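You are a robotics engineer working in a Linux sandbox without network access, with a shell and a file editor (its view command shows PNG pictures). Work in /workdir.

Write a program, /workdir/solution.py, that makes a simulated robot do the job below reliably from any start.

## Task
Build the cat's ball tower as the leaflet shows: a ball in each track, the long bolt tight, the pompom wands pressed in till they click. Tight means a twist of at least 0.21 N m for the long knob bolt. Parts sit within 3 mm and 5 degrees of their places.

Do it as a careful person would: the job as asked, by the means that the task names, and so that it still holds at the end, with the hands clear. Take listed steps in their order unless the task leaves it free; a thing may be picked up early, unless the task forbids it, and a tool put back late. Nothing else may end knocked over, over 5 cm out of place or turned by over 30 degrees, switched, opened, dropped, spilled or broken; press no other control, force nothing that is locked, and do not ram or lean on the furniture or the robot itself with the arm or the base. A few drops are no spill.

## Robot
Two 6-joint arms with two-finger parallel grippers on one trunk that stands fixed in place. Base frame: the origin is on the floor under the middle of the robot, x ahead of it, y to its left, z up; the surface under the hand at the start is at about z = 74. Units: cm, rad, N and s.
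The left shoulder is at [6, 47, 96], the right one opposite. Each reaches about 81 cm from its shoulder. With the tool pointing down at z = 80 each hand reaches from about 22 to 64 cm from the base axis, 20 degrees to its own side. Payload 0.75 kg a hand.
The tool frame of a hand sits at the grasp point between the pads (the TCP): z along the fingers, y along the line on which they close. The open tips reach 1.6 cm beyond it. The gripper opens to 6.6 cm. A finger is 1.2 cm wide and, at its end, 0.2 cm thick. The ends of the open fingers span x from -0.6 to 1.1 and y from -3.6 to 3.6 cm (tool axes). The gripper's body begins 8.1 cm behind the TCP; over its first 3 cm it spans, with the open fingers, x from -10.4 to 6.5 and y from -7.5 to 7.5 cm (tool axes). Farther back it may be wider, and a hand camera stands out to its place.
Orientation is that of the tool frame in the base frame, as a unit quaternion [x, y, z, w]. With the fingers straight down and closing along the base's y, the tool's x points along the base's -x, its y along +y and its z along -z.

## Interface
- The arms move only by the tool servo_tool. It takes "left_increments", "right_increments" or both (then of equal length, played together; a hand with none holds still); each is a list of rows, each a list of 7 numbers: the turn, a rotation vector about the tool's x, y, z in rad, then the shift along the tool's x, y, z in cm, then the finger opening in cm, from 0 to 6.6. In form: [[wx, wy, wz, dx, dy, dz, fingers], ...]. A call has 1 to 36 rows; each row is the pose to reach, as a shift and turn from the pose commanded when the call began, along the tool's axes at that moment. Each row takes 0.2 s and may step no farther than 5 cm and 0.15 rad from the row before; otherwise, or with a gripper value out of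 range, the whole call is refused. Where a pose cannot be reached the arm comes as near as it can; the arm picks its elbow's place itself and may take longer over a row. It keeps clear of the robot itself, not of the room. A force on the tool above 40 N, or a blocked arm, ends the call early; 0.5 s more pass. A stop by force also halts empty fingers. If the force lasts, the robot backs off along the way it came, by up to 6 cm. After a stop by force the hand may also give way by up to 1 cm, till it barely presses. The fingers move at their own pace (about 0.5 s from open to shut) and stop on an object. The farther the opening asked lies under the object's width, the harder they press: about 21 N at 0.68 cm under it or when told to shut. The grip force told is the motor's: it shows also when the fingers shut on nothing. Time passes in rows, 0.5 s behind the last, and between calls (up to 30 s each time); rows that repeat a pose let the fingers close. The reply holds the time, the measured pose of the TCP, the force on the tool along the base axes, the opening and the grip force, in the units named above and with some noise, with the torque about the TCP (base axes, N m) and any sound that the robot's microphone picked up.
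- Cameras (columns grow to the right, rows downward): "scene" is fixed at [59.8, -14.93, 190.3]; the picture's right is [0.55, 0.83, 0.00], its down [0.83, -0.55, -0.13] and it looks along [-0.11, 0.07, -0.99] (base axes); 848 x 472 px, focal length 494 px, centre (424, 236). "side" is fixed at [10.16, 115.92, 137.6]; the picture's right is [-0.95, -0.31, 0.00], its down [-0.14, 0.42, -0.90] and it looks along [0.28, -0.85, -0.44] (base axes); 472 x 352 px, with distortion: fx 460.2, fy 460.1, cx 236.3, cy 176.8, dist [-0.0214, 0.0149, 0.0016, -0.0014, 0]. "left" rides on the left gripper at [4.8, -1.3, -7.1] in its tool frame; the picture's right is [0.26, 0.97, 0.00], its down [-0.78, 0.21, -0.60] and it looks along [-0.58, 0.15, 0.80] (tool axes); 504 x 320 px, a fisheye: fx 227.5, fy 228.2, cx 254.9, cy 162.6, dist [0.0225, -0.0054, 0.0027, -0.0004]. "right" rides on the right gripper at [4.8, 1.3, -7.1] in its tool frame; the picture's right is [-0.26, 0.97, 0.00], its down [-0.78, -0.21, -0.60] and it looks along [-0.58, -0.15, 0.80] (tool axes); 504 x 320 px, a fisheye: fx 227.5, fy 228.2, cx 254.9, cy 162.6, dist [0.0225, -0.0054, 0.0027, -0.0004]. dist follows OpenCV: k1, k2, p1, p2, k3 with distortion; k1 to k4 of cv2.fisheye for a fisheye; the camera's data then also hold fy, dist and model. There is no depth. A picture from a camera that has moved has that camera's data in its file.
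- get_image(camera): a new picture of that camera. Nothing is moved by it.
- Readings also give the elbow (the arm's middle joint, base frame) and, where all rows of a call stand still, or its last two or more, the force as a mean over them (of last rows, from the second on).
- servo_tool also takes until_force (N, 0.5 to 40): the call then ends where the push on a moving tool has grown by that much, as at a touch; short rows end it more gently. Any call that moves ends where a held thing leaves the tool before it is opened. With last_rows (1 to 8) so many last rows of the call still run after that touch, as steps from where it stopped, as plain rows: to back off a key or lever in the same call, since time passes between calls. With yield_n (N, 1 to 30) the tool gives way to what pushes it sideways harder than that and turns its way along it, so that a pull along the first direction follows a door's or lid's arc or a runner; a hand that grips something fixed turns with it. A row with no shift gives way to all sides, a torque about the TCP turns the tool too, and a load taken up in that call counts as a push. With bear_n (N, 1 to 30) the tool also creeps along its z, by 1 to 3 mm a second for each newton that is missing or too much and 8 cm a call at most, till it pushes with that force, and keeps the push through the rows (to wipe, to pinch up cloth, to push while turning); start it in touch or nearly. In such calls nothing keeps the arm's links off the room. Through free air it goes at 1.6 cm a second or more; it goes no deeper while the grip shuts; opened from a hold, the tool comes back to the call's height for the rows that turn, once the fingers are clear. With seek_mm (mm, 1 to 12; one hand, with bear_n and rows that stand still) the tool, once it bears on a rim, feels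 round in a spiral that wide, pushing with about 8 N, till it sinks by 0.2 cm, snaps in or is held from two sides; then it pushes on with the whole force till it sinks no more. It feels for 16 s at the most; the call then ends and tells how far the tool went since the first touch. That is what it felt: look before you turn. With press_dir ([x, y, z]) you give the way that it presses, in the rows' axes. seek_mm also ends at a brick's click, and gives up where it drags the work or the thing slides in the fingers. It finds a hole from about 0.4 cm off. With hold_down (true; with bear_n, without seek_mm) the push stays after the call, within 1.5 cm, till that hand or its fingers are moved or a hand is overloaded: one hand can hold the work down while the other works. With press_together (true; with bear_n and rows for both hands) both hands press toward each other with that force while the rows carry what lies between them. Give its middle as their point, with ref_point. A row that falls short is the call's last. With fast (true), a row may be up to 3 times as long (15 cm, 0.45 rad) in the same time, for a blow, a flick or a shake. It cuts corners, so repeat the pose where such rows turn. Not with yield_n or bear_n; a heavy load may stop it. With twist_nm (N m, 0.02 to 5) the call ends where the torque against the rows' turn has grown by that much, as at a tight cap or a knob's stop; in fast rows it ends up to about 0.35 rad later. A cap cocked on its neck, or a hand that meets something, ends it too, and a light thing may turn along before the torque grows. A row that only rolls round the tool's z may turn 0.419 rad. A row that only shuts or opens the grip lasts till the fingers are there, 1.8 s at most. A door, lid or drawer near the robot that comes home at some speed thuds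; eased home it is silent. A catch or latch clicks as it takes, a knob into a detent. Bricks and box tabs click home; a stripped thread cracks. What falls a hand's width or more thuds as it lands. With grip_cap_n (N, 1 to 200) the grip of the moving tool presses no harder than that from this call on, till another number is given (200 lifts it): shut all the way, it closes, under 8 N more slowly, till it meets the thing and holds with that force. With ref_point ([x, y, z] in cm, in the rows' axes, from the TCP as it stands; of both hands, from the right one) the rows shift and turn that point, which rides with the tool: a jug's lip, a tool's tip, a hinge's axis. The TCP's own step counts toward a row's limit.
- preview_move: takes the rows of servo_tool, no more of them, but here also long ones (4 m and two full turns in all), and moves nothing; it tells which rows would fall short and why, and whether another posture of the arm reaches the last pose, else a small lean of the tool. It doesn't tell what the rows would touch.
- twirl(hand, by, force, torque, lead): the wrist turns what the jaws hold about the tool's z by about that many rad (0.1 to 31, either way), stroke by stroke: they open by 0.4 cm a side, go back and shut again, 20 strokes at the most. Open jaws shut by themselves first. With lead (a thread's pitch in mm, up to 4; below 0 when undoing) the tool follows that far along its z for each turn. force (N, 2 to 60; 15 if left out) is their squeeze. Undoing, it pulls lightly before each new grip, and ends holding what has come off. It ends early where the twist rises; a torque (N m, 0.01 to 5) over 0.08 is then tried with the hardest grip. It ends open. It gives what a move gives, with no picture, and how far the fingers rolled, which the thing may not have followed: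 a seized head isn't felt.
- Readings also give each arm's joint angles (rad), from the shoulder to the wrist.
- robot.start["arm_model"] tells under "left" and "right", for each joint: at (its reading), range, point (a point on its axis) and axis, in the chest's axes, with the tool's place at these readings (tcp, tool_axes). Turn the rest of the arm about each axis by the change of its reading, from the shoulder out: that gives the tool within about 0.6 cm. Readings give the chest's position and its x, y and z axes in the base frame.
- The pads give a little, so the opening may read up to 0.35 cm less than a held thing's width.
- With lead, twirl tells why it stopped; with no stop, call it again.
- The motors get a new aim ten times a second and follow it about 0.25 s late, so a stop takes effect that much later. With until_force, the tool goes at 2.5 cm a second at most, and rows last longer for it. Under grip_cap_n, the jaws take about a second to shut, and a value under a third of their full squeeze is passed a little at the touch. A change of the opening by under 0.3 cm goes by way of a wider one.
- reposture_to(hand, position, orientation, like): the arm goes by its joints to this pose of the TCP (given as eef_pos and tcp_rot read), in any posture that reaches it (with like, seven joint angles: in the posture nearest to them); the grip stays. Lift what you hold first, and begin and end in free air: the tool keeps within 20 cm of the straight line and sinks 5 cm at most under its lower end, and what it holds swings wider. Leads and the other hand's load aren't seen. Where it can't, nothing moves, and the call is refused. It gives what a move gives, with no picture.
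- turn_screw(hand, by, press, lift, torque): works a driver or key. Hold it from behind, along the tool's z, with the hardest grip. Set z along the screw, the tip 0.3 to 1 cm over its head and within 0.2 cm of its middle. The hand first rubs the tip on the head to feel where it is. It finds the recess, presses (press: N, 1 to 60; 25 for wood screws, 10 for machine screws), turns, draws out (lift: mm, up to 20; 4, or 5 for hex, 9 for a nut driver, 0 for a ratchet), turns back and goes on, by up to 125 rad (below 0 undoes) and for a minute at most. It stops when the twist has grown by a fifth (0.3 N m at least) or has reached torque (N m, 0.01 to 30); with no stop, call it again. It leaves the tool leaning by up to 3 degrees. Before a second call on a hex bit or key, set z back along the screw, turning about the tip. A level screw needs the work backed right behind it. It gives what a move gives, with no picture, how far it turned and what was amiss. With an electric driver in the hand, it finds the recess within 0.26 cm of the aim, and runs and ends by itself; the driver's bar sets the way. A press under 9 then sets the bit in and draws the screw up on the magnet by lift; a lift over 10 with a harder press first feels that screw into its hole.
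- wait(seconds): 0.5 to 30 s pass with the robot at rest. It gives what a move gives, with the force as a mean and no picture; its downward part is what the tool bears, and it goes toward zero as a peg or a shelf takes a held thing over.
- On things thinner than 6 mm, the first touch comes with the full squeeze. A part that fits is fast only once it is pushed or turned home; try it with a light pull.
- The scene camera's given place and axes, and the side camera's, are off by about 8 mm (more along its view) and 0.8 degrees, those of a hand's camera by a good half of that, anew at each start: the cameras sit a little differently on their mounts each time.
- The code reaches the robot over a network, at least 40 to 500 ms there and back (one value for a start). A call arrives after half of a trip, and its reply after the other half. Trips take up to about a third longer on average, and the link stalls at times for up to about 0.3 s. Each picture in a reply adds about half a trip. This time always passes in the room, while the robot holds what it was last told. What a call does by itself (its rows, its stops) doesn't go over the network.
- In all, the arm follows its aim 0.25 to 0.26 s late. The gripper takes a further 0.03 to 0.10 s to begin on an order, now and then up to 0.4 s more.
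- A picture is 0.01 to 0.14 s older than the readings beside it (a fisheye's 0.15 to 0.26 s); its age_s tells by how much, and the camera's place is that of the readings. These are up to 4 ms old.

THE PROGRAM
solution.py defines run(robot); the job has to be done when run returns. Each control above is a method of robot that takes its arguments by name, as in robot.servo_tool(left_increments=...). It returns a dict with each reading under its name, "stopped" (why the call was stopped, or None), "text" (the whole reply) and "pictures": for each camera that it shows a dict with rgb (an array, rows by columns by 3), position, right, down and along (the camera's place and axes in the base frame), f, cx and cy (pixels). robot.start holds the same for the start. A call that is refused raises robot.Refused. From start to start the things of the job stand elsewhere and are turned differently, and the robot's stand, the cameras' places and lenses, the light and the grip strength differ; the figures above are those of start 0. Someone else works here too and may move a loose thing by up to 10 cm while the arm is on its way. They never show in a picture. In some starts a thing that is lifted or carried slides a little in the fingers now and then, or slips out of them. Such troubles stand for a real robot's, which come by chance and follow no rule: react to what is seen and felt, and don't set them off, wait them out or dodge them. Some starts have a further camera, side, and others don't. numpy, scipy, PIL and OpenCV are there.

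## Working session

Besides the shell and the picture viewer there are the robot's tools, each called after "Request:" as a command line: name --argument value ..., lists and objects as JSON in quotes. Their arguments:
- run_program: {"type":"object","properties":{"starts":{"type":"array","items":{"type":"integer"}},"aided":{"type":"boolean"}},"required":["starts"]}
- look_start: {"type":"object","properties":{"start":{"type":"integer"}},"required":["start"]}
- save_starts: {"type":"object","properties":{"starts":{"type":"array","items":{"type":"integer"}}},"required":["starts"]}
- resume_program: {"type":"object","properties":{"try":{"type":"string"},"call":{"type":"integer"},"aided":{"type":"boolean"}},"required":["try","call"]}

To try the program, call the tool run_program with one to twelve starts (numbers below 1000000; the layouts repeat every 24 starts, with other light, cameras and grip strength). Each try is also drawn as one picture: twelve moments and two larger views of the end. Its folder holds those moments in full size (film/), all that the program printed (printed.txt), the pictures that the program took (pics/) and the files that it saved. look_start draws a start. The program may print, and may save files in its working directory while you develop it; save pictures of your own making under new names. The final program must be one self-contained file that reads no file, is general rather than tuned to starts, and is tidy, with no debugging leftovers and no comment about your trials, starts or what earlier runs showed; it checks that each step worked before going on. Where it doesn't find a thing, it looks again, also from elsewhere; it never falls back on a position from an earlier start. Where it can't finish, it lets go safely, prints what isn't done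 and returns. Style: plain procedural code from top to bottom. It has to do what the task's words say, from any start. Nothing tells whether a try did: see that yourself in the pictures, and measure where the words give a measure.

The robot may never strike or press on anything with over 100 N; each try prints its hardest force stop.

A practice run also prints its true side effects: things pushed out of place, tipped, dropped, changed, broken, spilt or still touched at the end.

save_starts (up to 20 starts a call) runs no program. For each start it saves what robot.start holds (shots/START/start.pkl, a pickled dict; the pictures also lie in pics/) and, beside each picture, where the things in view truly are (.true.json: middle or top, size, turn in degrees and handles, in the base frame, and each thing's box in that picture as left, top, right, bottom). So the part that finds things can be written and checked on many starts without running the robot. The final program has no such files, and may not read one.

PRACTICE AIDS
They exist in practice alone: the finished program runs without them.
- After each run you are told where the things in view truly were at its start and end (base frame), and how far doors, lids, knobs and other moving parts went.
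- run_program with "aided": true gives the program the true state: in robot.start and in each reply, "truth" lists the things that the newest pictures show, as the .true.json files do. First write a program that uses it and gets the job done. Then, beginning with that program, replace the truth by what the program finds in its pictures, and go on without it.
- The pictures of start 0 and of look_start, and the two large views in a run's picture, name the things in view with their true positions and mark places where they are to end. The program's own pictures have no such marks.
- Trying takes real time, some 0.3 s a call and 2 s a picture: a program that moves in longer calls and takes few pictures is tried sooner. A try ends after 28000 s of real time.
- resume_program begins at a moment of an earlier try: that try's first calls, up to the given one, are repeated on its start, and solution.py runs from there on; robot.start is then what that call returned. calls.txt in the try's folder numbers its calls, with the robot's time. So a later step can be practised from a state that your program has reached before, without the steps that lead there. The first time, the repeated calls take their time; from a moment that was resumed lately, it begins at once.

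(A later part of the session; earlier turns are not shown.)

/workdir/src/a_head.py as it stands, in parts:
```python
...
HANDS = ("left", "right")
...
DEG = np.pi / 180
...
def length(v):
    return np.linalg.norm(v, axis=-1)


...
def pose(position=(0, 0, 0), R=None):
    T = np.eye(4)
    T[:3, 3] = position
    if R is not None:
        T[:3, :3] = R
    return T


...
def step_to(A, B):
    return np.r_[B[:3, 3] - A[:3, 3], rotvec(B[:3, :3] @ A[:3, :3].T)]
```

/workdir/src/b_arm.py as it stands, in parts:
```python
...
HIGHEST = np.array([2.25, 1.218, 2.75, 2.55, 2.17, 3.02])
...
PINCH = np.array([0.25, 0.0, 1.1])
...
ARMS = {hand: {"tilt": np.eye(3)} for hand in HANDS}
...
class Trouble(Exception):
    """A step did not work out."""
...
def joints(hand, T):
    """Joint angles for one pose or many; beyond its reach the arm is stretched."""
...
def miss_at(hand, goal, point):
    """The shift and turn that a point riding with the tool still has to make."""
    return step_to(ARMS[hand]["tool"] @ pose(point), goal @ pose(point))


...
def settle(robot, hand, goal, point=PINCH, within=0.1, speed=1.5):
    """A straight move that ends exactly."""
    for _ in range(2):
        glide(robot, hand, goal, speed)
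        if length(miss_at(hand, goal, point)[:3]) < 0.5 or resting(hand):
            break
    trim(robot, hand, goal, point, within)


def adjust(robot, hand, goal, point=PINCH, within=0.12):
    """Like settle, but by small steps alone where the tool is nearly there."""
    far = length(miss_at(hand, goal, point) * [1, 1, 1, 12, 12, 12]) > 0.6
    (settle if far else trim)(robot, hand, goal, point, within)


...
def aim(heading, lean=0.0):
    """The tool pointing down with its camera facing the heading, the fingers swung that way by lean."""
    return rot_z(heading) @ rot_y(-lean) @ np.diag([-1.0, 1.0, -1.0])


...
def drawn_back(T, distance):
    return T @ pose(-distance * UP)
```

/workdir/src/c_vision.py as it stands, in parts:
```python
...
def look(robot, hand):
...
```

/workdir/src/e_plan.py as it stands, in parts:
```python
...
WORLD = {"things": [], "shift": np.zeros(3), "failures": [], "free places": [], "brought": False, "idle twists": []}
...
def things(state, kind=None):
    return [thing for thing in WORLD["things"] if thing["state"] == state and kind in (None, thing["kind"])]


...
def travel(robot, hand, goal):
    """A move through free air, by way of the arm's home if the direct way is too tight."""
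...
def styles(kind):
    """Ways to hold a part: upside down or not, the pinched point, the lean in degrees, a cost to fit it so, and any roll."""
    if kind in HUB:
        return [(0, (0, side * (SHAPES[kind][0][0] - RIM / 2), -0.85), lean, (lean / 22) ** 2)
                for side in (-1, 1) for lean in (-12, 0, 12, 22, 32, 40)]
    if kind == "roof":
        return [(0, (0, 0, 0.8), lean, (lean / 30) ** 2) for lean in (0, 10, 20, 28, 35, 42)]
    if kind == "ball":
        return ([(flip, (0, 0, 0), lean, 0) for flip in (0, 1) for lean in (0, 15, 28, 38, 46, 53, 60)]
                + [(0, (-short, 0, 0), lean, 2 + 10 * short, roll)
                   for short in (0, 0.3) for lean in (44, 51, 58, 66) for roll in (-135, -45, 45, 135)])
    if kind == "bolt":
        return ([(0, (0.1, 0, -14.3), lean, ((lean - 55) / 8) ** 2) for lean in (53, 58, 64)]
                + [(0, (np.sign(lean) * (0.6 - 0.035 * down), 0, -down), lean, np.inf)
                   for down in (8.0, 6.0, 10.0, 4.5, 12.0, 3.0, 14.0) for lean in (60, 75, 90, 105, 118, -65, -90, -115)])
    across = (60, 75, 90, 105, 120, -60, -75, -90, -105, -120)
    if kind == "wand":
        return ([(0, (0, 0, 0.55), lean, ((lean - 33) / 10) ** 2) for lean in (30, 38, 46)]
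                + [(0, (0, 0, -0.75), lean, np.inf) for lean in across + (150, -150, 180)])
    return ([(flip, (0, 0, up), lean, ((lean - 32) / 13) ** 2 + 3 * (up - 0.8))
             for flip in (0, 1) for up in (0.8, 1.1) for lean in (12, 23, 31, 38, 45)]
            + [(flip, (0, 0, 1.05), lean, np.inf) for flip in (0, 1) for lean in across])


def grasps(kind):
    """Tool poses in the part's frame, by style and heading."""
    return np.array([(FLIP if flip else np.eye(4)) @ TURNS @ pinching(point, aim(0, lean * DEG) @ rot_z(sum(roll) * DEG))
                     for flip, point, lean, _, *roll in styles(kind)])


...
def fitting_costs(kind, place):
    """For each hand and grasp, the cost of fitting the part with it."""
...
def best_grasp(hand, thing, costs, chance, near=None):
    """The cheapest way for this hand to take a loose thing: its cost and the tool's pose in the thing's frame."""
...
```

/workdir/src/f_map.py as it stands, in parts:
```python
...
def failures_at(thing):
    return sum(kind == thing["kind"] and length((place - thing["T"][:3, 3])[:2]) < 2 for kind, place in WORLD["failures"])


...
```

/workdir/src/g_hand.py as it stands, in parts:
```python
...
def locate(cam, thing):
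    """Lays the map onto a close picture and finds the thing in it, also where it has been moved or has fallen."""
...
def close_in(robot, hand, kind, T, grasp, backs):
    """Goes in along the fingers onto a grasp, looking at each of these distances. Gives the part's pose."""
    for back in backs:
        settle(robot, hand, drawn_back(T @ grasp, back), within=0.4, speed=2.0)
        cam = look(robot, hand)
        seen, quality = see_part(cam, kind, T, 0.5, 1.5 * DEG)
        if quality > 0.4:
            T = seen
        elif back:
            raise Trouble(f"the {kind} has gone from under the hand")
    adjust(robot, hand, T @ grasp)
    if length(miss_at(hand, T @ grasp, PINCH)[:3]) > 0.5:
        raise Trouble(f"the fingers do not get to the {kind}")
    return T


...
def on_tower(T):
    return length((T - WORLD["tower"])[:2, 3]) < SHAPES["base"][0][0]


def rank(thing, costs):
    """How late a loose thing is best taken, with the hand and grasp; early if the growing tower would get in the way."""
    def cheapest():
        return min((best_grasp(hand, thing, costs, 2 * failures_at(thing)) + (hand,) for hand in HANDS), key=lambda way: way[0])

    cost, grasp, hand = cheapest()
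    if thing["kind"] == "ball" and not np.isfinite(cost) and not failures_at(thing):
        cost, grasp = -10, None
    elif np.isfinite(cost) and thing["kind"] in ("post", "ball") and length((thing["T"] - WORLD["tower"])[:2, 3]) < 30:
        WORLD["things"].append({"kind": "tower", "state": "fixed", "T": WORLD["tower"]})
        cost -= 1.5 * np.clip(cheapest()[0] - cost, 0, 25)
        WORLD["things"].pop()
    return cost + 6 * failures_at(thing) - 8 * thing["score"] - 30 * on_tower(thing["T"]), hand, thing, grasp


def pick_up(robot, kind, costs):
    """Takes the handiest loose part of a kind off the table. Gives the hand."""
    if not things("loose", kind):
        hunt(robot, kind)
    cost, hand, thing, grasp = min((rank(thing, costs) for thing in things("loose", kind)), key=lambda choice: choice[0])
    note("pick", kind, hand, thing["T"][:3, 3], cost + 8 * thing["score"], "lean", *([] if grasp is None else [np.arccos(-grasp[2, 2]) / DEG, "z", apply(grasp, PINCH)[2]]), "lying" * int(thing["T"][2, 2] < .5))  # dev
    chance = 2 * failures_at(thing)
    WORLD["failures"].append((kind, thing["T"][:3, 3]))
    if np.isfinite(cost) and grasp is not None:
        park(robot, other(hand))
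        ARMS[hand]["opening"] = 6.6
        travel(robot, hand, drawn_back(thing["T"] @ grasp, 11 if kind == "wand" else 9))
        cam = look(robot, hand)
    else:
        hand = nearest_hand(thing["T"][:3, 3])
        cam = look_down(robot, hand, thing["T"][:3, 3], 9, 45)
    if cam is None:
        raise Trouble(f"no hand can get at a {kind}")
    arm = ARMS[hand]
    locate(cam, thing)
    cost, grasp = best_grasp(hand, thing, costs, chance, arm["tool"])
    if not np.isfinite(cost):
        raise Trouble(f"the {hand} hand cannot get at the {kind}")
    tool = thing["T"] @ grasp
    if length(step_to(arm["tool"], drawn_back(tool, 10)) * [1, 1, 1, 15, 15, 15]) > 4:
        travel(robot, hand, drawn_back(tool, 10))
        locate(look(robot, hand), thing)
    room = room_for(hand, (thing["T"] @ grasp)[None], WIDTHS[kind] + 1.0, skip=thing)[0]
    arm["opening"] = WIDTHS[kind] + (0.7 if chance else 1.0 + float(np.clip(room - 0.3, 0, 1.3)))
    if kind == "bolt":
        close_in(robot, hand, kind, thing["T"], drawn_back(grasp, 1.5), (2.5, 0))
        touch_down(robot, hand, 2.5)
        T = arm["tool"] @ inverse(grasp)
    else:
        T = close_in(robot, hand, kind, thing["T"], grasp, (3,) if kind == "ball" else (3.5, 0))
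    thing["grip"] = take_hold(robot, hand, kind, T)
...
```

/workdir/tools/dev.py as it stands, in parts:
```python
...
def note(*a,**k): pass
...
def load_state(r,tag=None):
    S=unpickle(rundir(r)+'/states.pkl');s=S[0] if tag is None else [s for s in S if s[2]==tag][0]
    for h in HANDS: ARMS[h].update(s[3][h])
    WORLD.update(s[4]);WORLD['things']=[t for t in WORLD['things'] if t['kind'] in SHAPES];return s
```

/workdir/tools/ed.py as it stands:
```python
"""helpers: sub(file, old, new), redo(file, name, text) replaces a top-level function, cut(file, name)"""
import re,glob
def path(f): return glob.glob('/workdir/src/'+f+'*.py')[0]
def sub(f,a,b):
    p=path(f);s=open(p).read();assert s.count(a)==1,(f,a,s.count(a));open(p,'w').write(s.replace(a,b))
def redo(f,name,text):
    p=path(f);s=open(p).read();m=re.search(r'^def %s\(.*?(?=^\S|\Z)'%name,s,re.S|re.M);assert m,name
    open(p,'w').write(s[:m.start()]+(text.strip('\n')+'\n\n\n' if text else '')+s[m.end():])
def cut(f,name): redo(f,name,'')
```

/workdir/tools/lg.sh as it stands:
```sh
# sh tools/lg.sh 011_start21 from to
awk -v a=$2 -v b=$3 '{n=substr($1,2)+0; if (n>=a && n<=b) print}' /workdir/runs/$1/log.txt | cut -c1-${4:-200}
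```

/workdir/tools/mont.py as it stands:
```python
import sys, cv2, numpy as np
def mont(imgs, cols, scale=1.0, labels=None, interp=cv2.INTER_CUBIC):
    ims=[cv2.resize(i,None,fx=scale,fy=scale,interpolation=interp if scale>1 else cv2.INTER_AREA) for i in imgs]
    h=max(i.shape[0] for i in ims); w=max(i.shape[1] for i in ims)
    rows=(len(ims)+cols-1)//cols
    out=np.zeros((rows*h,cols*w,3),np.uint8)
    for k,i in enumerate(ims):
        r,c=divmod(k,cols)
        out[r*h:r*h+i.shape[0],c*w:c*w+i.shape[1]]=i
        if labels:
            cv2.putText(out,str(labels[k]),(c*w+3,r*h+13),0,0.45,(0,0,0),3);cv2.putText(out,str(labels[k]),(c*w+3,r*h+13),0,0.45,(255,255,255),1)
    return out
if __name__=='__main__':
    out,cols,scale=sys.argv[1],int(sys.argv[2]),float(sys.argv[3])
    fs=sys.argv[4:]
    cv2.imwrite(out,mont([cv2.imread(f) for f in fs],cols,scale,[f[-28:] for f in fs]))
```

```bash
cd /workdir && cat > /tmp/e.py <<'E'
import sys;sys.path.insert(0,'tools')
from ed import *
sub('e','''                + [(0, (-short, 0, 0), lean, 2 + 10 * short, roll)
                   for short in (0, 0.3) for lean in (44, 51, 58, 66) for roll in (-135, -45, 45, 135)])''',
'''                + [(0, -short * aim(0, lean * DEG)[:, 2], lean, 2 + 25 * short ** 2, roll)
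                   for short in (0, 0.4, 0.7) for lean in (44, 50, 54, 58) for roll in (-135, -45, 0, 45, 135)])''')
E
python3 /tmp/e.py; cat > tools/t.py <<'E'
from dev import *
for tag in (3,8):
    load_state('012_27',tag);steps=WORLD['steps'];costs=fitting_costs('ball',steps[tag][1])
    b=max(things('loose','ball'),key=lambda t:t['T'][0,3]);G=grasps('ball')
    for p in ((65.9,-5.1,76.7),(66.9,-4.4,76.7),(66.9,-4.4,76.),(66.8,-2.4,77),(66.8,-2.4,76.5),(67.5,-2.,77),(67.9,-3.7,76.7)):
        b['T']=pose(p);o=[];t=time.time()
        for h in HANDS[1:]:
            c,g=best_grasp(h,b,costs,0);k=np.abs(G-g).sum((2,3)).min(1).argmin();o+=[round(c,1),styles('ball')[k][2:] if np.isfinite(c) else '']
        print(tag,p,[round(float(length((p-ARMS[h]['shoulder'])[:2])),1) for h in HANDS],*o,round(time.time()-t,2))
E
cd tools && python3 t.py; cd ..; sh tools/lg.sh 012_start27 75 100 200 | head -70
```

```text
3 (65.9, -5.1, 76.7) [79.4, 73.1] 11.0 (46, 0) 0.24
3 (66.9, -4.4, 76.7) [79.7, 74.3] 20.4 (50, 2, 45) 0.09
3 (66.9, -4.4, 76.0) [79.7, 74.3] 27.4 (50, 6.000000000000001, 45) 0.07
3 (66.8, -2.4, 77) [78.3, 75.4] 28.3 (54, 14.249999999999998, 45) 0.07
3 (66.8, -2.4, 76.5) [78.3, 75.4] inf  0.04
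3 (67.5, -2.0, 77) [78.6, 76.2] inf  0.03
3 (67.9, -3.7, 76.7) [80.0, 75.5] inf  0.03
8 (65.9, -5.1, 76.7) [79.4, 73.1] inf  0.07
8 (66.9, -4.4, 76.7) [79.7, 74.3] inf  0.05
8 (66.9, -4.4, 76.0) [79.7, 74.3] inf  0.04
8 (66.8, -2.4, 77) [78.3, 75.4] inf  0.03
8 (66.8, -2.4, 76.5) [78.3, 75.4] inf  0.03
8 (67.5, -2.0, 77) [78.6, 76.2] inf  0.02
8 (67.9, -3.7, 76.7) [80.0, 75.5] inf  0.03
[78 144s] look 24 right
[78 144s]   fit tower q 0.87 [ 52.4  -19.94  77.13] axis [0. 0. 1.] [ 0.04  0.08 -0.01 -0.23  0.08 -0.64]
[78 144s]   tilt right [0.46 1.69 0.  ]
[78 144s]   fit post q 0.85 [-1.33  2.03  1.58] axis [-0.01 -0.    1.  ] [-0.13 -0.04  0.08  0.1  -0.44 -0.  ]
[78 144s]   fit post q 0.87 [-1.5   2.05  1.77] axis [-0.03 -0.    1.  ] [-0.3  -0.03 -0.63  0.04 -1.75  0.  ]
[78 144s] seat post [-0.3  -0.03  0.27] 0.06 0.7 0.87
[78 144s] STATE 2
[80 149s] look 25 scene
[80 149s]   fit tower q 0.8 [ 52.23 -20.44  76.4 ] axis [0.01 0.   1.  ] 
[80 149s] survey {'base': [], 'wide': [65], 'narrow': [91], 'roof': [87], 'ball': [91, 91, 91], 'wand': [93, 93, 89], 'bolt': [89], 'post': [93, 93, 93, 93, 93, 89, 72]} 0
[80 149s] pick post right [31.93 -6.96 76.76] 1.82 lean 23.0 z 0.8 
[82 160s] look 26 right
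[82 160s]   fit post q 0.87 [32.22 -7.11 76.49] axis [-0.   -0.04  1.  ] [ 0.29 -0.65 -0.27  2.46  0.08  0.04]
[82 160s]   fit post q 0.87 [32.22 -7.11 76.49] axis [-0.   -0.04  1.  ] [ 0.29 -0.15 -0.27  2.46  0.08  0.04]
[83 163s] trim [-0.24  0.1   0.04  0.04  0.3   0.28]
[84 163s] look 27 right
[84 163s]   fit post q 0.91 [32.09 -7.14 76.41] axis [-0.01 -0.04  1.  ] [-0.12 -0.03 -0.08  0.04 -0.49 -0.33]
[85 166s] trim [-0.25  0.08 -0.15  0.19  0.02 -0.1 ]
[86 166s] look 28 right
[86 166s]   fit post q 0.84 [32.05 -7.09 76.39] axis [-0.01 -0.03  1.  ] [-0.04  0.05 -0.02 -0.43 -0.12 -0.15]
[86 166s] trim [-0.29  0.14 -0.17 -0.34 -0.07 -0.19]
[87 167s] trim [-0.16 -0.25 -0.22 -0.88 -0.23 -0.17]
[88 168s] trim [-0.01  0.03  0.05 -0.19 -0.45 -0.17]
[90 171s] gap post 1.44
[92 173s] look 29 right
[92 173s]   fit post q 0.77 [31.92 -6.9  81.48] axis [-0.02  0.01  1.  ] [-0.07  0.23  0.01 -2.59 -0.62 -0.04]
[92 173s]   grip [ 0.09 -0.29  0.73] [-0.44 -0.01 -0.9 ]
[92 173s] placing 0.69
[94 177s] look 30 right
[94 177s]   fit post q 0.82 [ 51.41 -22.64  83.92] axis [0.01 0.   1.  ] [ 0.04  0.06 -0.03 -0.82  0.85  0.  ]
[94 177s]   grip [ 0.11 -0.38  0.75] [-0.45 -0.01 -0.89]
[94 177s]   fit tower q 0.85 [ 52.36 -20.86  76.72] axis [-0.01  0.01  1.  ] [-0.15 -0.27 -0.08 -0.83 -0.83  2.21]
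[94 177s]   tilt right [1.27 2.55 0.01]
[94 177s]    part post foot [-0.98 -1.81  4.84] axis [ 1.42 -0.82] yaw -42.52 F [1.6 0.8 3.3]
[95 180s] trim [ 0.12 -0.14  0.01 -0.19 -0.33  0.21]
[96 180s] look 31 right
[96 180s]   fit post q 0.9 [ 51.02 -22.71  79.64] axis [0.01 0.01 1.  ] [ 0.03  0.02 -0.04 -0.44  0.68 -0.01]
[96 180s]   grip [ 0.12 -0.41  0.79] [-0.46 -0.01 -0.89]
[96 180s]   fit tower q 0.89 [ 52.16 -20.73  76.72] axis [0. 0. 1.] [-0.07 -0.   -0.02 -0.07  0.1   0.2 ]
[96 180s]   tilt right [1.34 2.44 0.01]
[96 180s]    part post foot [-1.26 -1.93  0.56] axis [0.48 0.22] yaw -40.4 F [1.1 0.7 3.1]
```

```bash
cd /workdir && cat > /tmp/e.py <<'E'
import sys;sys.path.insert(0,'tools')
from ed import *
sub('e','for short in (0, 0.4, 0.7) for lean in (44, 50, 54, 58) for roll in (-135, -45, 0, 45, 135)])','for short in (0, 0.4, 0.7, 1.0, 1.7) for lean in (44, 50, 54, 58) for roll in (-135, -45, 0, 45, 135)])')
redo('g','rank','''def rank(thing, costs):
    """How late a loose thing is best taken, with the hand and grasp; early if the growing tower would get in the way."""
    def cheapest():
        return min((best_grasp(hand, thing, costs, 2 * failures_at(thing)) + (hand,) for hand in HANDS), key=lambda way: way[0])

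    cost, grasp, hand = cheapest()
    now = later = min(cost, 100)
    if thing["kind"] in ("post", "ball") and length((thing["T"] - WORLD["tower"])[:2, 3]) < 30:
        WORLD["things"].append({"kind": "tower", "state": "fixed", "T": WORLD["tower"]})
        later = min(cheapest()[0], 100)
        WORLD["things"].pop()
    if thing["kind"] == "ball":
        turn = -(now + later) / 10 + 30 * (failures_at(thing) > 3)
    else:
        turn = now - 1.5 * np.clip(later - now, 0, 25) + 6 * failures_at(thing)
    note("  rank", thing["T"][:3, 3], hand, now, later) if now > 15 else 0  # dev
    return turn - 8 * thing["score"] - 30 * on_tower(thing["T"]), hand, thing, grasp if np.isfinite(cost) else None
''')
sub('g','''    cost, hand, thing, grasp = min((rank(thing, costs) for thing in things("loose", kind)), key=lambda choice: choice[0])
    note("pick", kind, hand, thing["T"][:3, 3], cost + 8 * thing["score"],''','''    _, hand, thing, grasp = min((rank(thing, costs) for thing in things("loose", kind)), key=lambda choice: choice[0])
    note("pick", kind, hand, thing["T"][:3, 3], _ + 8 * thing["score"],''')
sub('g','    if np.isfinite(cost) and grasp is not None:','    if grasp is not None:')
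sub('g','''    cost, grasp = best_grasp(hand, thing, costs, chance, arm["tool"])
    if not np.isfinite(cost):
        raise Trouble(f"the {hand} hand cannot get at the {kind}")
    tool = thing["T"] @ grasp
    if length(step_to(arm["tool"], drawn_back(tool, 10)) * [1, 1, 1, 15, 15, 15]) > 4:
        travel(robot, hand, drawn_back(tool, 10))
        locate(look(robot, hand), thing)
''','''    for _ in range(2):
        cost, grasp = best_grasp(hand, thing, costs, chance, arm["tool"])
        if not np.isfinite(cost):
            raise Trouble(f"the {hand} hand cannot get at the {kind}")
        ready = drawn_back(thing["T"] @ grasp, 10)
        if length(step_to(arm["tool"], ready) * [1, 1, 1, 15, 15, 15]) < 4:
            break
        travel(robot, hand, ready)
        locate(look(robot, hand), thing)
        if cost < 15:
            break
''')
sub('g','''    adjust(robot, hand, T @ grasp)
    if length(miss_at(hand, T @ grasp, PINCH)[:3]) > 0.5:''','''    goals = np.array([drawn_back(T @ grasp, back) for back in np.linspace(0, 0.4, 9)])
    goal = goals[(joints(hand, goals)[:, 1] < HIGHEST[1]).argmax()]
    adjust(robot, hand, goal)
    if length(miss_at(hand, goal, PINCH)[:3]) > (0.8 if kind == "ball" else 0.5):''')
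E
python3 /tmp/e.py; cat tools/ed.py; sh tools/lg.sh 012_start40 640 720 180 | head -80
```

```text
"""helpers: sub(file, old, new), redo(file, name, text) replaces a top-level function, cut(file, name)"""
import re,glob
def path(f): return glob.glob('/workdir/src/'+f+'*.py')[0]
def sub(f,a,b):
    p=path(f);s=open(p).read();assert s.count(a)==1,(f,a,s.count(a));open(p,'w').write(s.replace(a,b))
def redo(f,name,text):
    p=path(f);s=open(p).read();m=re.search(r'^def %s\(.*?(?=^\S|\Z)'%name,s,re.S|re.M);assert m,name
    open(p,'w').write(s[:m.start()]+(text.strip('\n')+'\n\n\n' if text else '')+s[m.end():])
def cut(f,name): redo(f,name,'')
[641 805s] look 161 left
[641 805s]   fit tower q 0.92 [ 56.93 -16.84  77.14] axis [0. 0. 1.] [-0.01  0.02  0.   -0.    0.    0.  ]
[641 805s]   fit narrow q 0.88 [-0.07 -0.05  9.98] axis [ 0.01 -0.    1.  ] [-0.06 -0.04 -0.01  0.05 -0.06 -0.7 ]
[641 805s]    part narrow foot [-0.1  -0.04  7.98] axis [ 0.8 -0.2] yaw -1.03 F [-1.7 -1.4 -3.2] TRUE [-0.1 -0.1 10.4] yaw 0.0 tilt 0 base [57.5, -16.0, 75.4]
[644 809s] look 162 left
[644 809s]   fit tower q 0.92 [ 56.91 -16.81  77.14] axis [-0.  0.  1.] [-0.02  0.05 -0.   -0.   -0.   -0.  ]
[644 809s]   fit narrow q 0.88 [-0.07 -0.02  9.92] axis [0.01 0.   1.  ] [-0.07 -0.02 -0.08 -0.23  0.47 -0.6 ]
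[644 809s]   fit narrow q 0.89 [-0.1   0.02  9.97] axis [0.01 0.   1.  ] [-0.1   0.02 -0.93 -0.1   0.41  0.12]
[644 809s] seat narrow [-0.1   0.02 -0.03] 0.11 0.43 0.89
[644 809s] STATE 10
[647 819s] look 163 scene
[647 819s]   fit tower q 0.84 [ 57.01 -15.91  77.02] axis [-0.01 -0.01  1.  ] 
[647 819s] survey {'base': [], 'wide': [], 'narrow': [], 'roof': [87], 'ball': [90], 'wand': [92, 92, 91], 'bolt': [88], 'post': [93, 93, 92]} 0
[647 819s] pick post left [35.46 18.57 76.83] 5.74 lean 12.0 z 1.1 
[649 825s] look 164 left
[649 825s]   fit post q 0.89 [35.36 17.75 76.22] axis [-0.  0.  1.] [-0.1  -0.32 -0.61 -0.01 -0.14 -0.  ]
[649 825s]   fit post q 0.89 [35.36 17.75 76.22] axis [-0.  0.  1.] [-0.1  -0.82 -0.61 -0.01 -0.14 -0.  ]
[650 828s] trim [-0.13 -0.18 -0.13  0.1  -0.16 -0.35]
[651 828s] look 165 left
[651 828s]   fit post q 0.88 [35.42 17.75 76.34] axis [0.   0.01 1.  ] [ 0.06  0.    0.13 -0.69  0.36 -0.01]
[652 830s] trim [-0.28 -0.07 -0.17 -0.09  0.2   0.03]
[653 830s] look 166 left
[653 830s]   fit post q 0.84 [35.48 17.73 76.3 ] axis [0.01 0.01 1.  ] [ 0.06 -0.02 -0.04  0.16  0.39 -0.07]
[653 830s] trim [-0.21 -0.09 -0.21  0.22  0.53 -0.15]
[654 830s] trim [-0.19  0.07 -0.05  0.31  0.63 -0.22]
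[655 831s] trim [0.04 0.04 0.03 0.37 0.09 0.08]
[657 834s] gap post 1.46
[659 836s] look 167 left
[659 836s]   fit post q 0.78 [35.48 17.6  81.29] axis [-0. -0.  1.] [ 0.   -0.12 -0.    0.64 -0.35 -0.  ]
[659 836s]   grip [-0.    0.09  1.07] [-0.23 -0.   -0.97]
[659 836s] placing inf
[659 836s] meeting 5.28 [42.23 11.98 87.83]
[661 842s] look 168 left
[661 842s]   fit post q 0.84 [42.57 11.96 87.97] axis [0.22 0.92 0.32] [-0.04  0.06  0.02 -0.12 -0.2   0.64]
[661 842s]   grip [-0.01  0.02  1.02] [-0.21  0.   -0.98]
[661 842s] route right 119 1.35
[661 842s] route right 119 1.31
[664 852s] look 169 right
[664 852s]   fit post q 0.7 [42.68 12.59 88.64] axis [0.19 0.91 0.38] [ 0.11  0.63  0.67  3.29 -1.09  2.07]
[665 854s] trim [ 0.13 -0.22 -0.    0.27 -0.04 -0.42]
[666 854s] look 170 right
[666 854s]   fit post q 0.68 [42.82 12.43 88.68] axis [0.18 0.91 0.37] [ 0.14 -0.16  0.04 -0.9   0.17  0.36]
[667 855s] trim [-0.06 -0.06 -0.   -0.02  0.14 -0.19]
[668 855s] look 171 right
[668 855s]   fit post q 0.67 [42.92 12.31 88.66] axis [0.18 0.91 0.37] [ 0.1  -0.12 -0.02  0.23 -0.04 -0.29]
[668 855s] trim [ 0.03 -0.18 -0.02  0.34  0.01 -0.52]
[669 856s] trim [ 0.15 -0.14  0.18  0.66 -0.17 -0.61]
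[670 857s] trim [-0.09  0.02  0.16  0.47 -0.68 -0.58]
[671 858s] trim [-0.1   0.01  0.07  0.06 -0.6  -0.6 ]
[673 860s] gap post 1.43
[676 863s] look 172 right
[676 863s]   fit post q 0.78 [42.97 12.33 88.47] axis [-0.15 -0.94 -0.31] [-0.06  0.02 -0.2  -3.64  0.09  1.6 ]
[676 863s]   grip [-0.1  -0.01  0.76] [-0.56  0.02 -0.83]
[677 868s] placing 0.4
[680 877s] look 173 right
[680 877s]   fit post q 0.9 [ 58.94 -16.85  93.42] axis [ 0.01 -0.02  1.  ] [-0.03 -0.04  0.05  0.04 -0.5  -0.01]
[680 877s]   grip [-0.04 -0.    0.71] [-0.56  0.01 -0.83]
[680 877s]   fit tower q 0.93 [ 57.57 -16.4   76.6 ] axis [-0.02  0.02  1.  ] [ 0.65  0.34 -0.2  -1.19 -0.9   4.19]
[680 877s]   tilt right [ 2.52  2.21 -0.04]
[680 877s]    part post foot [ 1.54 -0.82 14.43] axis [ 1.35 -2.23] yaw 26.06 F [-1.1 -0.8  2.7]
[681 880s] trim [-0.02 -0.36 -0.09 -0.67 -0.34 -0.02]
[682 880s] trim [-0.02 -0.16  0.06  0.04 -0.12 -0.54]
[683 880s] look 174 right
[683 880s]   fit post q 0.89 [ 59.7  -15.68  89.5 ] axis [0.01 0.01 1.  ] [ 0.02  0.01 -0.02 -0.38  0.13  0.  ]
[683 880s]   grip [-0.07 -0.    0.73] [-0.56  0.   -0.83]
[683 880s]   fit tower q 0.92 [ 57.32 -16.07  76.72] axis [-0. -0.  1.] [ 0.06 -0.05  0.08  0.   -0.07  0.16]
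[683 880s]   tilt right [ 2.52  2.28 -0.04]
[683 880s]    part post foot [ 2.39  0.2  10.43] axis [0.59 0.3 ] yaw 30.47 F [3.4 1.6 3.9]
[693 888s] lower 2.0/8.8 1.2/6.0 0.9/6.1 0.8/6.6 0.4/5.1 0.6/4.7 0.2/3.5 1.3/3.8 0.3/1.8 0.8/1.1 1.1/-0.7
[694 888s] look 175 right
[694 888s]   fit post q 0.67 [ 59.7  -15.97  88.53] axis [0.05 0.02 1.  ] [ 0.01 -0.01 -0.02 -0.82  1.15  0.01]
[694 888s]   grip [-0.09 -0.    0.75] [-0.58 -0.   -0.81]
[694 888s]   fit tower q 0.89 [ 57.3  -16.07  76.81] axis [-0.  0.  1.] [-0.   -0.    0.09 -0.   -0.24 -1.46]
[694 888s]   tilt right [ 2.52  2.52 -0.04]
[694 888s]    part post foot [ 2.33 -0.06  9.36] axis [3.1  1.12] yaw 31.65 F [-1.8 -1.6  2.8]
[694 888s] threaded post 0
[699 895s] look 176 right
[699 895s]   fit tower q 0.86 [ 57.02 -15.98  76.77] axis [0.01 0.   1.  ] [-0.22  0.08 -0.05 -0.06  0.47  0.1 ]
[699 895s]   tilt right [ 2.58  2.05 -0.03]
[699 895s]   fit post q 0.82 [ 2.46  0.01 11.48] axis [0.01 0.01 1.  ] [ 0.06  0.01 -0.02 -0.59  0.39 -0.01]
```

```bash
cd /workdir && cat > /tmp/e.py <<'E'
import sys;sys.path.insert(0,'tools')
from ed import *
sub('g','''    for _ in range(2):
        cost, grasp = best_grasp(hand, thing, costs, chance, arm["tool"])
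        if not np.isfinite(cost):
            raise Trouble(f"the {hand} hand cannot get at the {kind}")
        ready = drawn_back(thing["T"] @ grasp, 10)
        if length(step_to(arm["tool"], ready) * [1, 1, 1, 15, 15, 15]) < 4:
            break
        travel(robot, hand, ready)
        locate(look(robot, hand), thing)
        if cost < 15:
            break
''','''    cost, grasp = best_grasp(hand, thing, costs, chance, arm["tool"])
    if not np.isfinite(cost):
        raise Trouble(f"the {hand} hand cannot get at the {kind}")
    for _ in range(2):
        ready = drawn_back(thing["T"] @ grasp, 10)
        if length(step_to(arm["tool"], ready) * [1, 1, 1, 15, 15, 15]) > 4:
            travel(robot, hand, ready)
            locate(look(robot, hand), thing)
            cost, better = best_grasp(hand, thing, costs, 0, arm["tool"])
            grasp = better if kind == "ball" and np.isfinite(cost) else grasp
''')
E
python3 /tmp/e.py; grep -h "fit knob" runs/01[234]*/log.txt | cut -c1-120 | awk 'NR%4==1' | head -30;  sh tools/lg.sh 014_start44 0 75 170 | grep -v trim | head -90
```

```text
[767 1252s]   fit knob q 0.85 [ 53.71  -0.86 107.26] axis [-0. -0.  1.] [ 1.18  0.1  12.97  0.    0.    0.  ]
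[789 1294s]   fit knob q 0.86 [ 53.6   -0.34 107.12] axis [ 0. -0.  1.] [ 1.1   0.64 12.8   0.    0.    0.  ]
[808 1333s]   fit knob q 0.84 [ 53.73  -0.36 107.17] axis [ 0. -0.  1.] [ 1.24  0.58 12.85  0.    0.    0.  ]
[827 1372s]   fit knob q 0.88 [ 53.58  -0.13 107.13] axis [ 0. -0.  1.] [ 1.1   0.84 12.85  0.    0.    0.  ]
[845 1410s]   fit knob q 0.92 [ 53.75  -0.23 107.12] axis [ 0. -0.  1.] [ 1.24  0.7  12.8   0.    0.    0.  ]
[866 1457s]   fit knob q 0.75 [ 53.85  -1.03 106.89] axis [-0. -0.  1.] [ 1.3  -0.1  12.58  0.    0.    0.  ]
[884 1494s]   fit knob q 0.87 [ 53.71  -0.24 107.12] axis [ 0. -0.  1.] [ 1.24  0.7  12.8   0.    0.    0.  ]
[902 1532s]   fit knob q 0.85 [ 53.74  -0.24 107.08] axis [ 0. -0.  1.] [ 1.24  0.7  12.75  0.    0.    0.  ]
[920 1571s]   fit knob q 0.92 [ 53.64  -0.32 107.13] axis [-0. -0.  1.] [ 1.18  0.64 12.85  0.    0.    0.  ]
[943 1614s]   fit knob q 0.92 [ 53.63  -0.34 107.11] axis [ 0. -0.  1.] [ 1.12  0.64 12.8   0.    0.    0.  ]
[967 1662s]   fit knob q 0.82 [ 53.77  -0.82 106.96] axis [ 0. -0.  1.] [ 1.3   0.1  12.67  0.    0.    0.  ]
[988 1703s]   fit knob q 0.94 [ 53.5   -0.47 107.17] axis [ 0. -0.  1.] [ 1.04  0.5  12.88  0.    0.    0.  ]
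[1007 1742s]   fit knob q 0.87 [ 53.58  -0.31 107.08] axis [-0. -0.  1.] [ 1.1   0.64 12.78  0.    0.    0.  ]
[1032 1788s]   fit knob q 0.92 [ 53.51  -0.27 107.09] axis [ 0. -0.  1.] [ 1.04  0.7  12.8   0.    0.    0.  ]
[1057 1834s]   fit knob q 0.84 [ 53.68  -0.24 107.1 ] axis [-0. -0.  1.] [ 1.18  0.7  12.78  0.    0.    0.  ]
[1081 1883s]   fit knob q 0.85 [ 53.71  -0.87 106.93] axis [ 0. -0.  1.] [ 1.24  0.1  12.67  0.    0.    0.  ]
[1101 1922s]   fit knob q 0.8 [ 53.57  -0.83 107.08] axis [ 0. -0.  1.] [ 1.1   0.1  12.75  0.    0.    0.  ]
[1125 1966s]   fit knob q 0.86 [ 53.65  -0.23 107.2 ] axis [-0. -0.  1.] [ 1.18  0.7  12.88  0.    0.    0.  ]
[1146 2008s]   fit knob q 0.92 [ 53.72  -0.24 107.16] axis [-0. -0.  1.] [ 1.24  0.7  12.85  0.    0.    0.  ]
[1165 2046s]   fit knob q 0.93 [ 53.04  -0.69 107.12] axis [ 0. -0.  1.] [ 0.56  0.28 12.85  0.    0.    0.  ]
[1185 2086s]   fit knob q 0.95 [ 53.09  -0.64 107.09] axis [-0. -0.  1.] [ 0.64  0.3  12.8   0.    0.    0.  ]
[664 1099s]   fit knob q 1.16 [52.49 -0.97 94.51] axis [ 0. -0.  1.] [-0.02 -0.02  0.22  0.    0.    0.  ]
[683 1140s]   fit knob q 1.15 [52.44 -0.89 94.58] axis [ 0. -0.  1.] [-0.06 -0.14  0.33  0.    0.    0.  ]
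[710 1194s]   fit knob q 1.27 [52.46 -0.93 94.55] axis [ 0. -0.  1.] [-0.02 -0.12  0.3   0.    0.    0.  ]
[736 1248s]   fit knob q 1.27 [52.47 -0.83 94.39] axis [ 0. -0.  1.] [-0.02 -0.02  0.15  0.    0.    0.  ]
[762 1301s]   fit knob q 1.25 [52.4  -0.92 94.46] axis [ 0. -0.  1.] [-0.08 -0.12  0.2   0.    0.    0.  ]
[787 1353s]   fit knob q 1.2 [52.47 -0.76 94.11] axis [ 0. -0.  1.] [ 0.    0.08 -0.1   0.    0.    0.  ]
[817 1415s]   fit knob q 1.2 [52.37 -1.   94.31] axis [ 0. -0.  1.] [-0.06 -0.2   0.1   0.    0.    0.  ]
[843 1475s]   fit knob q 1.23 [52.41 -0.99 94.24] axis [ 0. -0.  1.] [-0.02 -0.08  0.05  0.    0.    0.  ]
[868 1526s]   fit knob q 1.22 [52.5  -0.87 94.11] axis [ 0. -0.  1.] [ 0.06  0.02 -0.1   0.    0.    0.  ]
```

```bash
cd /workdir && grep -c "fit knob" runs/01[234]*/log.txt; grep -B6 -m1 "fit knob" runs/012_start*/log.txt | grep -E "look|knob" | cut -c1-150;  head -60 runs/014_start44/log.txt | grep -v trim | cut -c1-160
```

```text
runs/012_start24/log.txt:0
runs/012_start25/log.txt:0
runs/012_start26/log.txt:0
runs/012_start27/log.txt:0
runs/012_start28/log.txt:0
runs/012_start31/log.txt:0
runs/012_start34/log.txt:0
runs/012_start37/log.txt:0
runs/012_start40/log.txt:0
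runs/012_start43/log.txt:0
runs/012_start44/log.txt:84
runs/012_start47/log.txt:0
runs/013_start44/log.txt:0
runs/014_start44/log.txt:40
runs/012_start44/log.txt-[765 1246s] look 198 scene
runs/012_start44/log.txt-[767 1252s] look 199 right
runs/012_start44/log.txt:[767 1252s]   fit knob q 0.85 [ 53.71  -0.86 107.26] axis [-0. -0.  1.] [ 1.18  0.1  12.97  0.    0.    0.  ]
[596 0s] resume 596 ['stopped', 'text', 'time_s', 'left_eef_pos', 'left_tcp_rot', 'left_contact_force', 'left_wrist_torque', 'left_finger_gap', 'left_grasp_forc
[596 0s] key 200 4
[596 0s] STATE 15
[599 998s] look 1 scene
[599 998s]   fit tower q 0.92 [52.64 -0.85 76.19] axis [0.   0.01 1.  ] 
[599 998s] survey {'base': [], 'wide': [], 'narrow': [], 'roof': [], 'ball': [], 'wand': [93, 90, 85], 'bolt': [93], 'post': []} 0
[599 998s] pick bolt right [ 45.78 -31.63  76.03] 3.46 lean 58.0 z -14.3 lying
[601 1005s] look 2 right
[601 1005s]   fit bolt q 0.79 [ 45.75 -31.91  76.98] axis [0.   1.   0.09] [-0.03 -0.28  0.95  2.25  0.01 -0.37]
[601 1005s]   fit bolt q 0.79 [ 45.75 -31.91  76.98] axis [0.   1.   0.09] [-0.03 -0.28  0.95  2.25  0.01 -0.37]
[603 1008s] look 3 right
[603 1008s]   fit bolt q 0.78 [ 45.67 -32.02  76.92] axis [-0.    0.99  0.11] [-0.08 -0.1  -0.06  0.89 -0.    0.24]
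[605 1010s] look 4 right
[605 1010s]   fit bolt q 0.7 [ 45.56 -32.07  76.73] axis [-0.    0.99  0.11] [-0.11 -0.05 -0.19  0.07 -0.    0.21]
[607 1013s] touch 0.6 [ 0.04 -0.09  0.02] [2.6 1.1 3.3]
[608 1015s] touch 0.9 [0.15 0.02 0.08] [-7.6  0.3  4.2]
[609 1016s] touch 1.2 [ 0.03 -0.05  0.02] [2.3 2.  3.8]
[610 1017s] touch 1.5 [-0.07  0.   -0.02] [-4.7  0.2  2.3]
[611 1018s] touch 1.8 [-0.11 -0.07 -0.23] [1.6 1.5 8.3]
[612 1020s] touch 2.1 [-0.14 -0.02 -0.29] [0.8 1.6 8.9]
[613 1021s] touch 2.4 [-0.2  -0.15 -0.54] [-9.3  0.5 15. ]
[616 1025s] gap bolt 0.23
[618 1027s] look 5 right
[618 1027s] placing 2.45
[618 1027s] route right 119 0.71
[620 1034s] look 6 right
[620 1034s]   fit tower q 0.26 [54.32 -2.24 77.46] axis [0.   0.01 1.  ] [ 1.71 -1.11  0.66 -0.3   0.23  3.54]
[620 1034s] TROUBLE the tower is not where it was
[622 1039s] look 7 scene
[622 1039s]   fit tower q 0.91 [52.62 -0.99 76.21] axis [0.01 0.01 1.  ] 
[622 1039s] survey {'base': [], 'wide': [], 'narrow': [], 'roof': [], 'ball': [], 'wand': [93, 90, 87], 'bolt': [], 'post': []} 0
[622 1039s] placing 2.45
[624 1045s] look 8 right
[624 1045s]   fit tower q 0.69 [52.42  0.1  77.08] axis [-0. -0.  1.] [-0.19  1.09  0.28  0.   -0.01  0.  ]
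[624 1045s]   tilt right [-0.26 -0.04 -0.  ]
[624 1045s]    part bolt foot [ 0.45 -1.21 21.5 ] axis [-1.2  -0.42] yaw -50.89 F [ -8.8 -12.6  -2.1]
[626 1053s] view [-3.7  24.37 32.8 ]
[627 1053s] look 9 left
[627 1053s]   fit tower q 0.9 [52.54 -0.33 76.66] axis [ 0.02 -0.01  1.  ] [-0.08  0.66 -0.14  0.49  1.09  1.45]
[627 1053s]   tilt left [ 0.86 -2.45  0.  ]
[628 1053s] look 10 right
[628 1053s]   fit tower q 0.89 [52.26  0.15 77.09] axis [-0.   -0.01  1.  ] [-0.15  0.05  0.01  0.84 -0.22 -1.59]
[628 1053s]   tilt right [-1.1  0.2 -0. ]
[628 1053s]    part bolt foot [ 0.26  0.53 19.25] axis [-0.47  0.11] yaw -48.59 F [ -6.1 -10.1  -1.1]
[629 1053s] look 11 left
[629 1053s]   fit tower q 0.91 [53.11 -0.58 76.85] axis [0. 0. 1.] [ 0.01 -0.   -0.   -0.    0.   -0.05]
[629 1053s]   fit bolt q 0.78 [ 52.93   0.48 115.9 ] axis [0.11 0.02 0.99] [ 0.65  0.12  0.86 -1.18  6.7  -0.02]
[629 1053s]   grip [ -1.24   0.   -15.12] [-0.91 -0.   -0.43]
[629 1053s]    part bolt foot [-1.28  0.23 20.23] axis [6.22 1.46] yaw -48.61 F [ -6.1 -10.1  -1.1]
[631 1059s] look 12 right
[631 1059s]   fit tower q 0.85 [52.12 -0.13 77.  ] axis [-0.   -0.01  1.  ] [-0.04  0.08 -0.09  0.55 -0.19  1.63]
[631 1059s]   tilt right [-1.66  0.38  0.  ]
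[631 1059s]    part bolt foot [ 0.1   0.16 17.32] axis [-0.02  0.3 ] yaw -51.44 F [ 0.5 -0.5  2.2]
[632 1059s] look 13 left
```

```bash
cd /workdir && cat tools/show.py; grep -m3 -B3 "fit knob" runs/014_start44/log.txt | cut -c1-140; python3 tools/show.py 2 1 012_44:199 014_44:6,8,25
```

```text
"""python3 tools/show.py cols scale run:n,n,n [run:n ...]  -> v/a.png with the fits drawn (scale<0: no overlay); crop with run:n@x,y,w,h"""
from dev import *
cols,sc=int(sys.argv[1]),float(sys.argv[2]);ims=[]
def set_built(b):
    WORLD['things']=[];WORLD['tower']=np.eye(4)
    for k,p in b: add_to_tower(k,p)
for a in sys.argv[3:]:
    r,ns=a.split(':');ns,*crop=ns.split('@');L=looks(r);F=unpickle(rundir(r)+'/fits.pkl')
    for n in eval('['+ns+']'):
        cam=recam(L[n]);items=[]
        for m,kind,T,q,prior,built in F:
            if m==n and T is not None and sc>0:
                if kind=='tower': set_built(built);items.append((T,tower_outline))
                else: items.append((T,part_model(kind)))
        s=abs(sc);im=draw(cam,items,s,mask=False)
        if crop: x,y,w,h=[int(v*s) for v in eval(crop[0])];im=np.ascontiguousarray(im[y:y+h,x:x+w])
        if not crop and L[n]['hand'] not in HANDS and any(L[k]['hand'] in HANDS for k in eval('['+ns+']')): im=cv2.resize(im,(int(504*s),int(320*s)),interpolation=cv2.INTER_AREA)
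        cv2.putText(im,f'{r}:{n}',(3,im.shape[0]-6),0,.45,(255,255,255),1);ims.append(im)
cv2.imwrite('/workdir/v/a.png',mont(ims,cols))
[664 1099s] look 19 right
[664 1099s]   fit tower q 0.91 [52.45 -1.05 76.84] axis [0. 0. 1.] [-0.17 -0.06  0.04 -0.2   0.12 -1.22]
[664 1099s]   tilt right [-1.44  0.28 -0.  ]
[664 1099s]   fit knob q 1.16 [52.49 -0.97 94.51] axis [ 0. -0.  1.] [-0.02 -0.02  0.22  0.    0.    0.  ]
--
[668 1110s] look 21 right
[668 1110s]   fit tower q 0.95 [52.58 -1.07 76.76] axis [0.   0.01 1.  ] [-0.05 -0.09 -0.04 -0.72 -0.01 -2.34]
[668 1110s]   tilt right [-0.72  0.27  0.  ]
[668 1110s]   fit knob q 1.47 [52.58 -0.87 94.57] axis [ 0. -0.  1.] [ 0.   -0.08  0.38  0.    0.    0.  ]
[670 1113s] look 22 right
[670 1113s]   fit tower q 0.92 [52.49 -0.75 76.84] axis [0. 0. 1.] [-0.09  0.03  0.04 -0.02  0.02  0.  ]
[670 1113s]   tilt right [-0.7   0.25  0.  ]
[670 1113s]   fit knob q 1.15 [52.42 -0.89 94.67] axis [ 0. -0.  1.] [-0.08 -0.14  0.42  0.    0.    0.  ]
```

View /workdir/v/a.png

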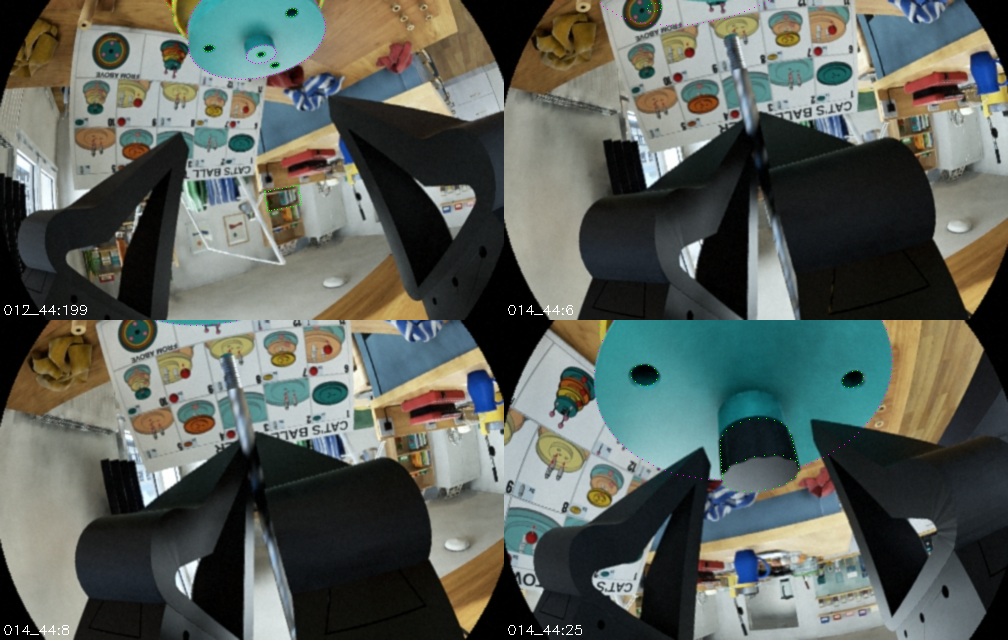

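```bash
cd /workdir && sed -n 60,130p runs/014_start44/log.txt | grep -v -E "trim|tilt" | cut -c1-160; python3 tools/show.py 2 1 014_44:10,11,12,19
```

```text
[632 1059s] look 13 left
[632 1059s]   fit tower q 0.89 [53.07 -0.55 76.85] axis [ 0. -0.  1.] [-0.02  0.02 -0.    0.    0.    0.05]
[632 1059s]   fit bolt q 0.66 [ 51.89  -0.12 112.89] axis [-0.01  0.    1.  ] [-0.25 -0.04 -0.13  0.07 -0.46  0.  ]
[632 1059s]   grip [ -1.37   0.   -15.  ] [-0.9  -0.   -0.43]
[632 1059s]    part bolt foot [ 0.    0.15 17.19] axis [-0.49  0.23] yaw -51.44 F [ 0.5 -0.5  2.2]
[642 1071s] lower 1.5/10.9 0.8/10.1 1.6/6.7 0.6/6.8 0.7/6.7 0.8/6.3 0.2/5.2 0.5/4.0 1.0/2.2 0.2/2.0 0.3/-0.0
[643 1071s] look 14 right
[643 1071s]   fit tower q 0.87 [52.02 -0.33 77.01] axis [-0.  0.  1.] [-0.03  0.01  0.   -0.01 -0.02 -0.2 ]
[643 1071s]    part bolt foot [ 0.04  0.02 16.1 ] axis [0.92 0.94] yaw -50.58 F [-5.9 -7.4  1.3]
[644 1071s] look 15 left
[644 1071s]   fit tower q 0.93 [53.07 -0.57 76.85] axis [-0.  0.  1.] [-0.03 -0.   -0.   -0.   -0.   -0.36]
[644 1071s]   fit bolt q 0.62 [ 52.29  -0.01 111.86] axis [0.01 0.02 1.  ] [-0.06 -0.01  0.06  0.01 -0.2   0.  ]
[644 1071s]   grip [ -1.38  -0.01 -15.06] [-0.9   0.   -0.44]
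[644 1071s]    part bolt foot [ 0.05  0.01 16.15] axis [0.71 0.93] yaw -50.58 F [-5.9 -7.4  1.3]
[644 1071s] threaded bolt 0
[653 1082s] lower 0.0/19.9 1.1/20.2 0.3/18.2 0.5/15.5 0.7/9.9 0.5/8.5 0.5/4.3 0.5/2.3 1.8/2.4 0.6/-0.8
[656 1085s] look 16 left
[658 1087s] look 17 left
[660 1089s] look 18 left
[664 1099s] look 19 right
[664 1099s]   fit tower q 0.91 [52.45 -1.05 76.84] axis [0. 0. 1.] [-0.17 -0.06  0.04 -0.2   0.12 -1.22]
[664 1099s]   fit knob q 1.16 [52.49 -0.97 94.51] axis [ 0. -0.  1.] [-0.02 -0.02  0.22  0.    0.    0.  ]
[664 1099s] STATE tighten
[666 1103s] look 20 scene
[666 1103s]   fit tower q 0.92 [52.63 -0.99 76.22] axis [0.   0.01 1.  ] 
[666 1103s] survey {'base': [], 'wide': [], 'narrow': [], 'roof': [], 'ball': [], 'wand': [93, 90, 86], 'bolt': [], 'post': []} 0
[666 1103s] strokes 9.25 30.0 70.0
[668 1110s] look 21 right
[668 1110s]   fit tower q 0.95 [52.58 -1.07 76.76] axis [0.   0.01 1.  ] [-0.05 -0.09 -0.04 -0.72 -0.01 -2.34]
[668 1110s]   fit knob q 1.47 [52.58 -0.87 94.57] axis [ 0. -0.  1.] [ 0.   -0.08  0.38  0.    0.    0.  ]
[670 1113s] look 22 right
[670 1113s]   fit tower q 0.92 [52.49 -0.75 76.84] axis [0. 0. 1.] [-0.09  0.03  0.04 -0.02  0.02  0.  ]
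[670 1113s]   fit knob q 1.15 [52.42 -0.89 94.67] axis [ 0. -0.  1.] [-0.08 -0.14  0.42  0.    0.    0.  ]
[673 1120s] stroke 0 h 0.42 gap 3.0 tower [52.5  -0.75 76.84] -2.0 T [ 0.15 -0.14 -0.15] [ 0.37 -0.09  0.13] F [-10.2 -13.    1.8] miss [ 0.06 -0.21 -0.17 -0.  
[677 1127s] look 23 right
[677 1127s]   fit tower q 0.93 [52.52 -0.73 76.84] axis [-0.  0.  1.] [ 0.02  0.02 -0.   -0.   -0.07 -0.  ]
[677 1127s]   fit knob q 1.21 [52.42 -0.99 94.66] axis [ 0. -0.  1.] [-0.08 -0.26  0.42  0.    0.    0.  ]
[679 1133s] stroke 1 h 0.42 gap 3.07 tower [52.5  -0.73 76.84] -2.0 T [ 0.13 -0.24 -0.18] [-0.03  0.27 -0.07] F [ 6.5  9.3 12.4] miss [ 0.19 -0.27 -0.12 -0.18  
[683 1140s] look 24 right
[683 1140s]   fit tower q 0.94 [52.52 -0.78 76.85] axis [-0.  0.  1.] [ 0.02 -0.05  0.01 -0.07 -0.06 -0.08]
[683 1140s]   fit knob q 1.15 [52.44 -0.89 94.58] axis [ 0. -0.  1.] [-0.06 -0.14  0.33  0.    0.    0.  ]
[686 1148s] stroke 2 h 0.33 gap 3.06 tower [52.5  -0.75 76.85] -2.08 T [-0.04 -0.34 -0.13] [ 0.24 -0.16  0.16] F [-10.7 -12.9   0.6] miss [ 0.12 -0.2  -0.14 -0.
[690 1154s] look 25 right
[690 1154s]   fit tower q 0.91 [52.52 -0.74 76.91] axis [ 0. -0.  1.] [ 0.02  0.01  0.05  0.05  0.04 -0.  ]
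[690 1154s]   fit knob q 1.14 [52.45 -0.82 94.58] axis [ 0. -0.  1.] [-0.08 -0.06  0.28  0.    0.    0.  ]
[694 1163s] stroke 3 h 0.28 gap 3.02 tower [52.53 -0.76 76.91] -2.09 T [-0.17  0.31  0.13] [ 0.21 -0.24  0.1 ] F [-10.1 -13.6   0.6] miss [ 0.04 -0.11 -0.12  0.
[698 1169s] look 26 right
[698 1169s]   fit tower q 0.92 [52.49 -0.82 76.85] axis [0. 0. 1.] [-0.04 -0.06 -0.06 -0.05  0.   -0.03]
[698 1169s]   fit knob q 1.27 [52.43 -0.9  94.55] axis [ 0. -0.  1.] [-0.06 -0.1   0.3   0.    0.    0.  ]
[700 1175s] stroke 4 h 0.3 gap 3.08 tower [52.49 -0.8  76.85] -2.12 T [ 0.12 -0.12 -0.1 ] [ 0.53 -0.15  0.18] F [ -7.3 -10.6   0.6] miss [ 0.08 -0.18 -0.14 -0.1
[704 1182s] look 27 right
[704 1182s]   fit tower q 0.91 [52.51 -0.82 76.84] axis [-0.  0.  1.] [ 0.02 -0.02 -0.01 -0.02 -0.06 -0.04]
[704 1182s]   fit knob q 1.21 [52.41 -0.93 94.54] axis [ 0. -0.  1.] [-0.08 -0.12  0.3   0.    0.    0.  ]
[706 1188s] stroke 5 h 0.3 gap 3.04 tower [52.49 -0.81 76.84] -2.16 T [-0.27  0.13  0.05] [ 0.18 -0.09  0.18] F [ -8.8 -10.    1.9] miss [ 0.14 -0.27 -0.12 -0.3
```

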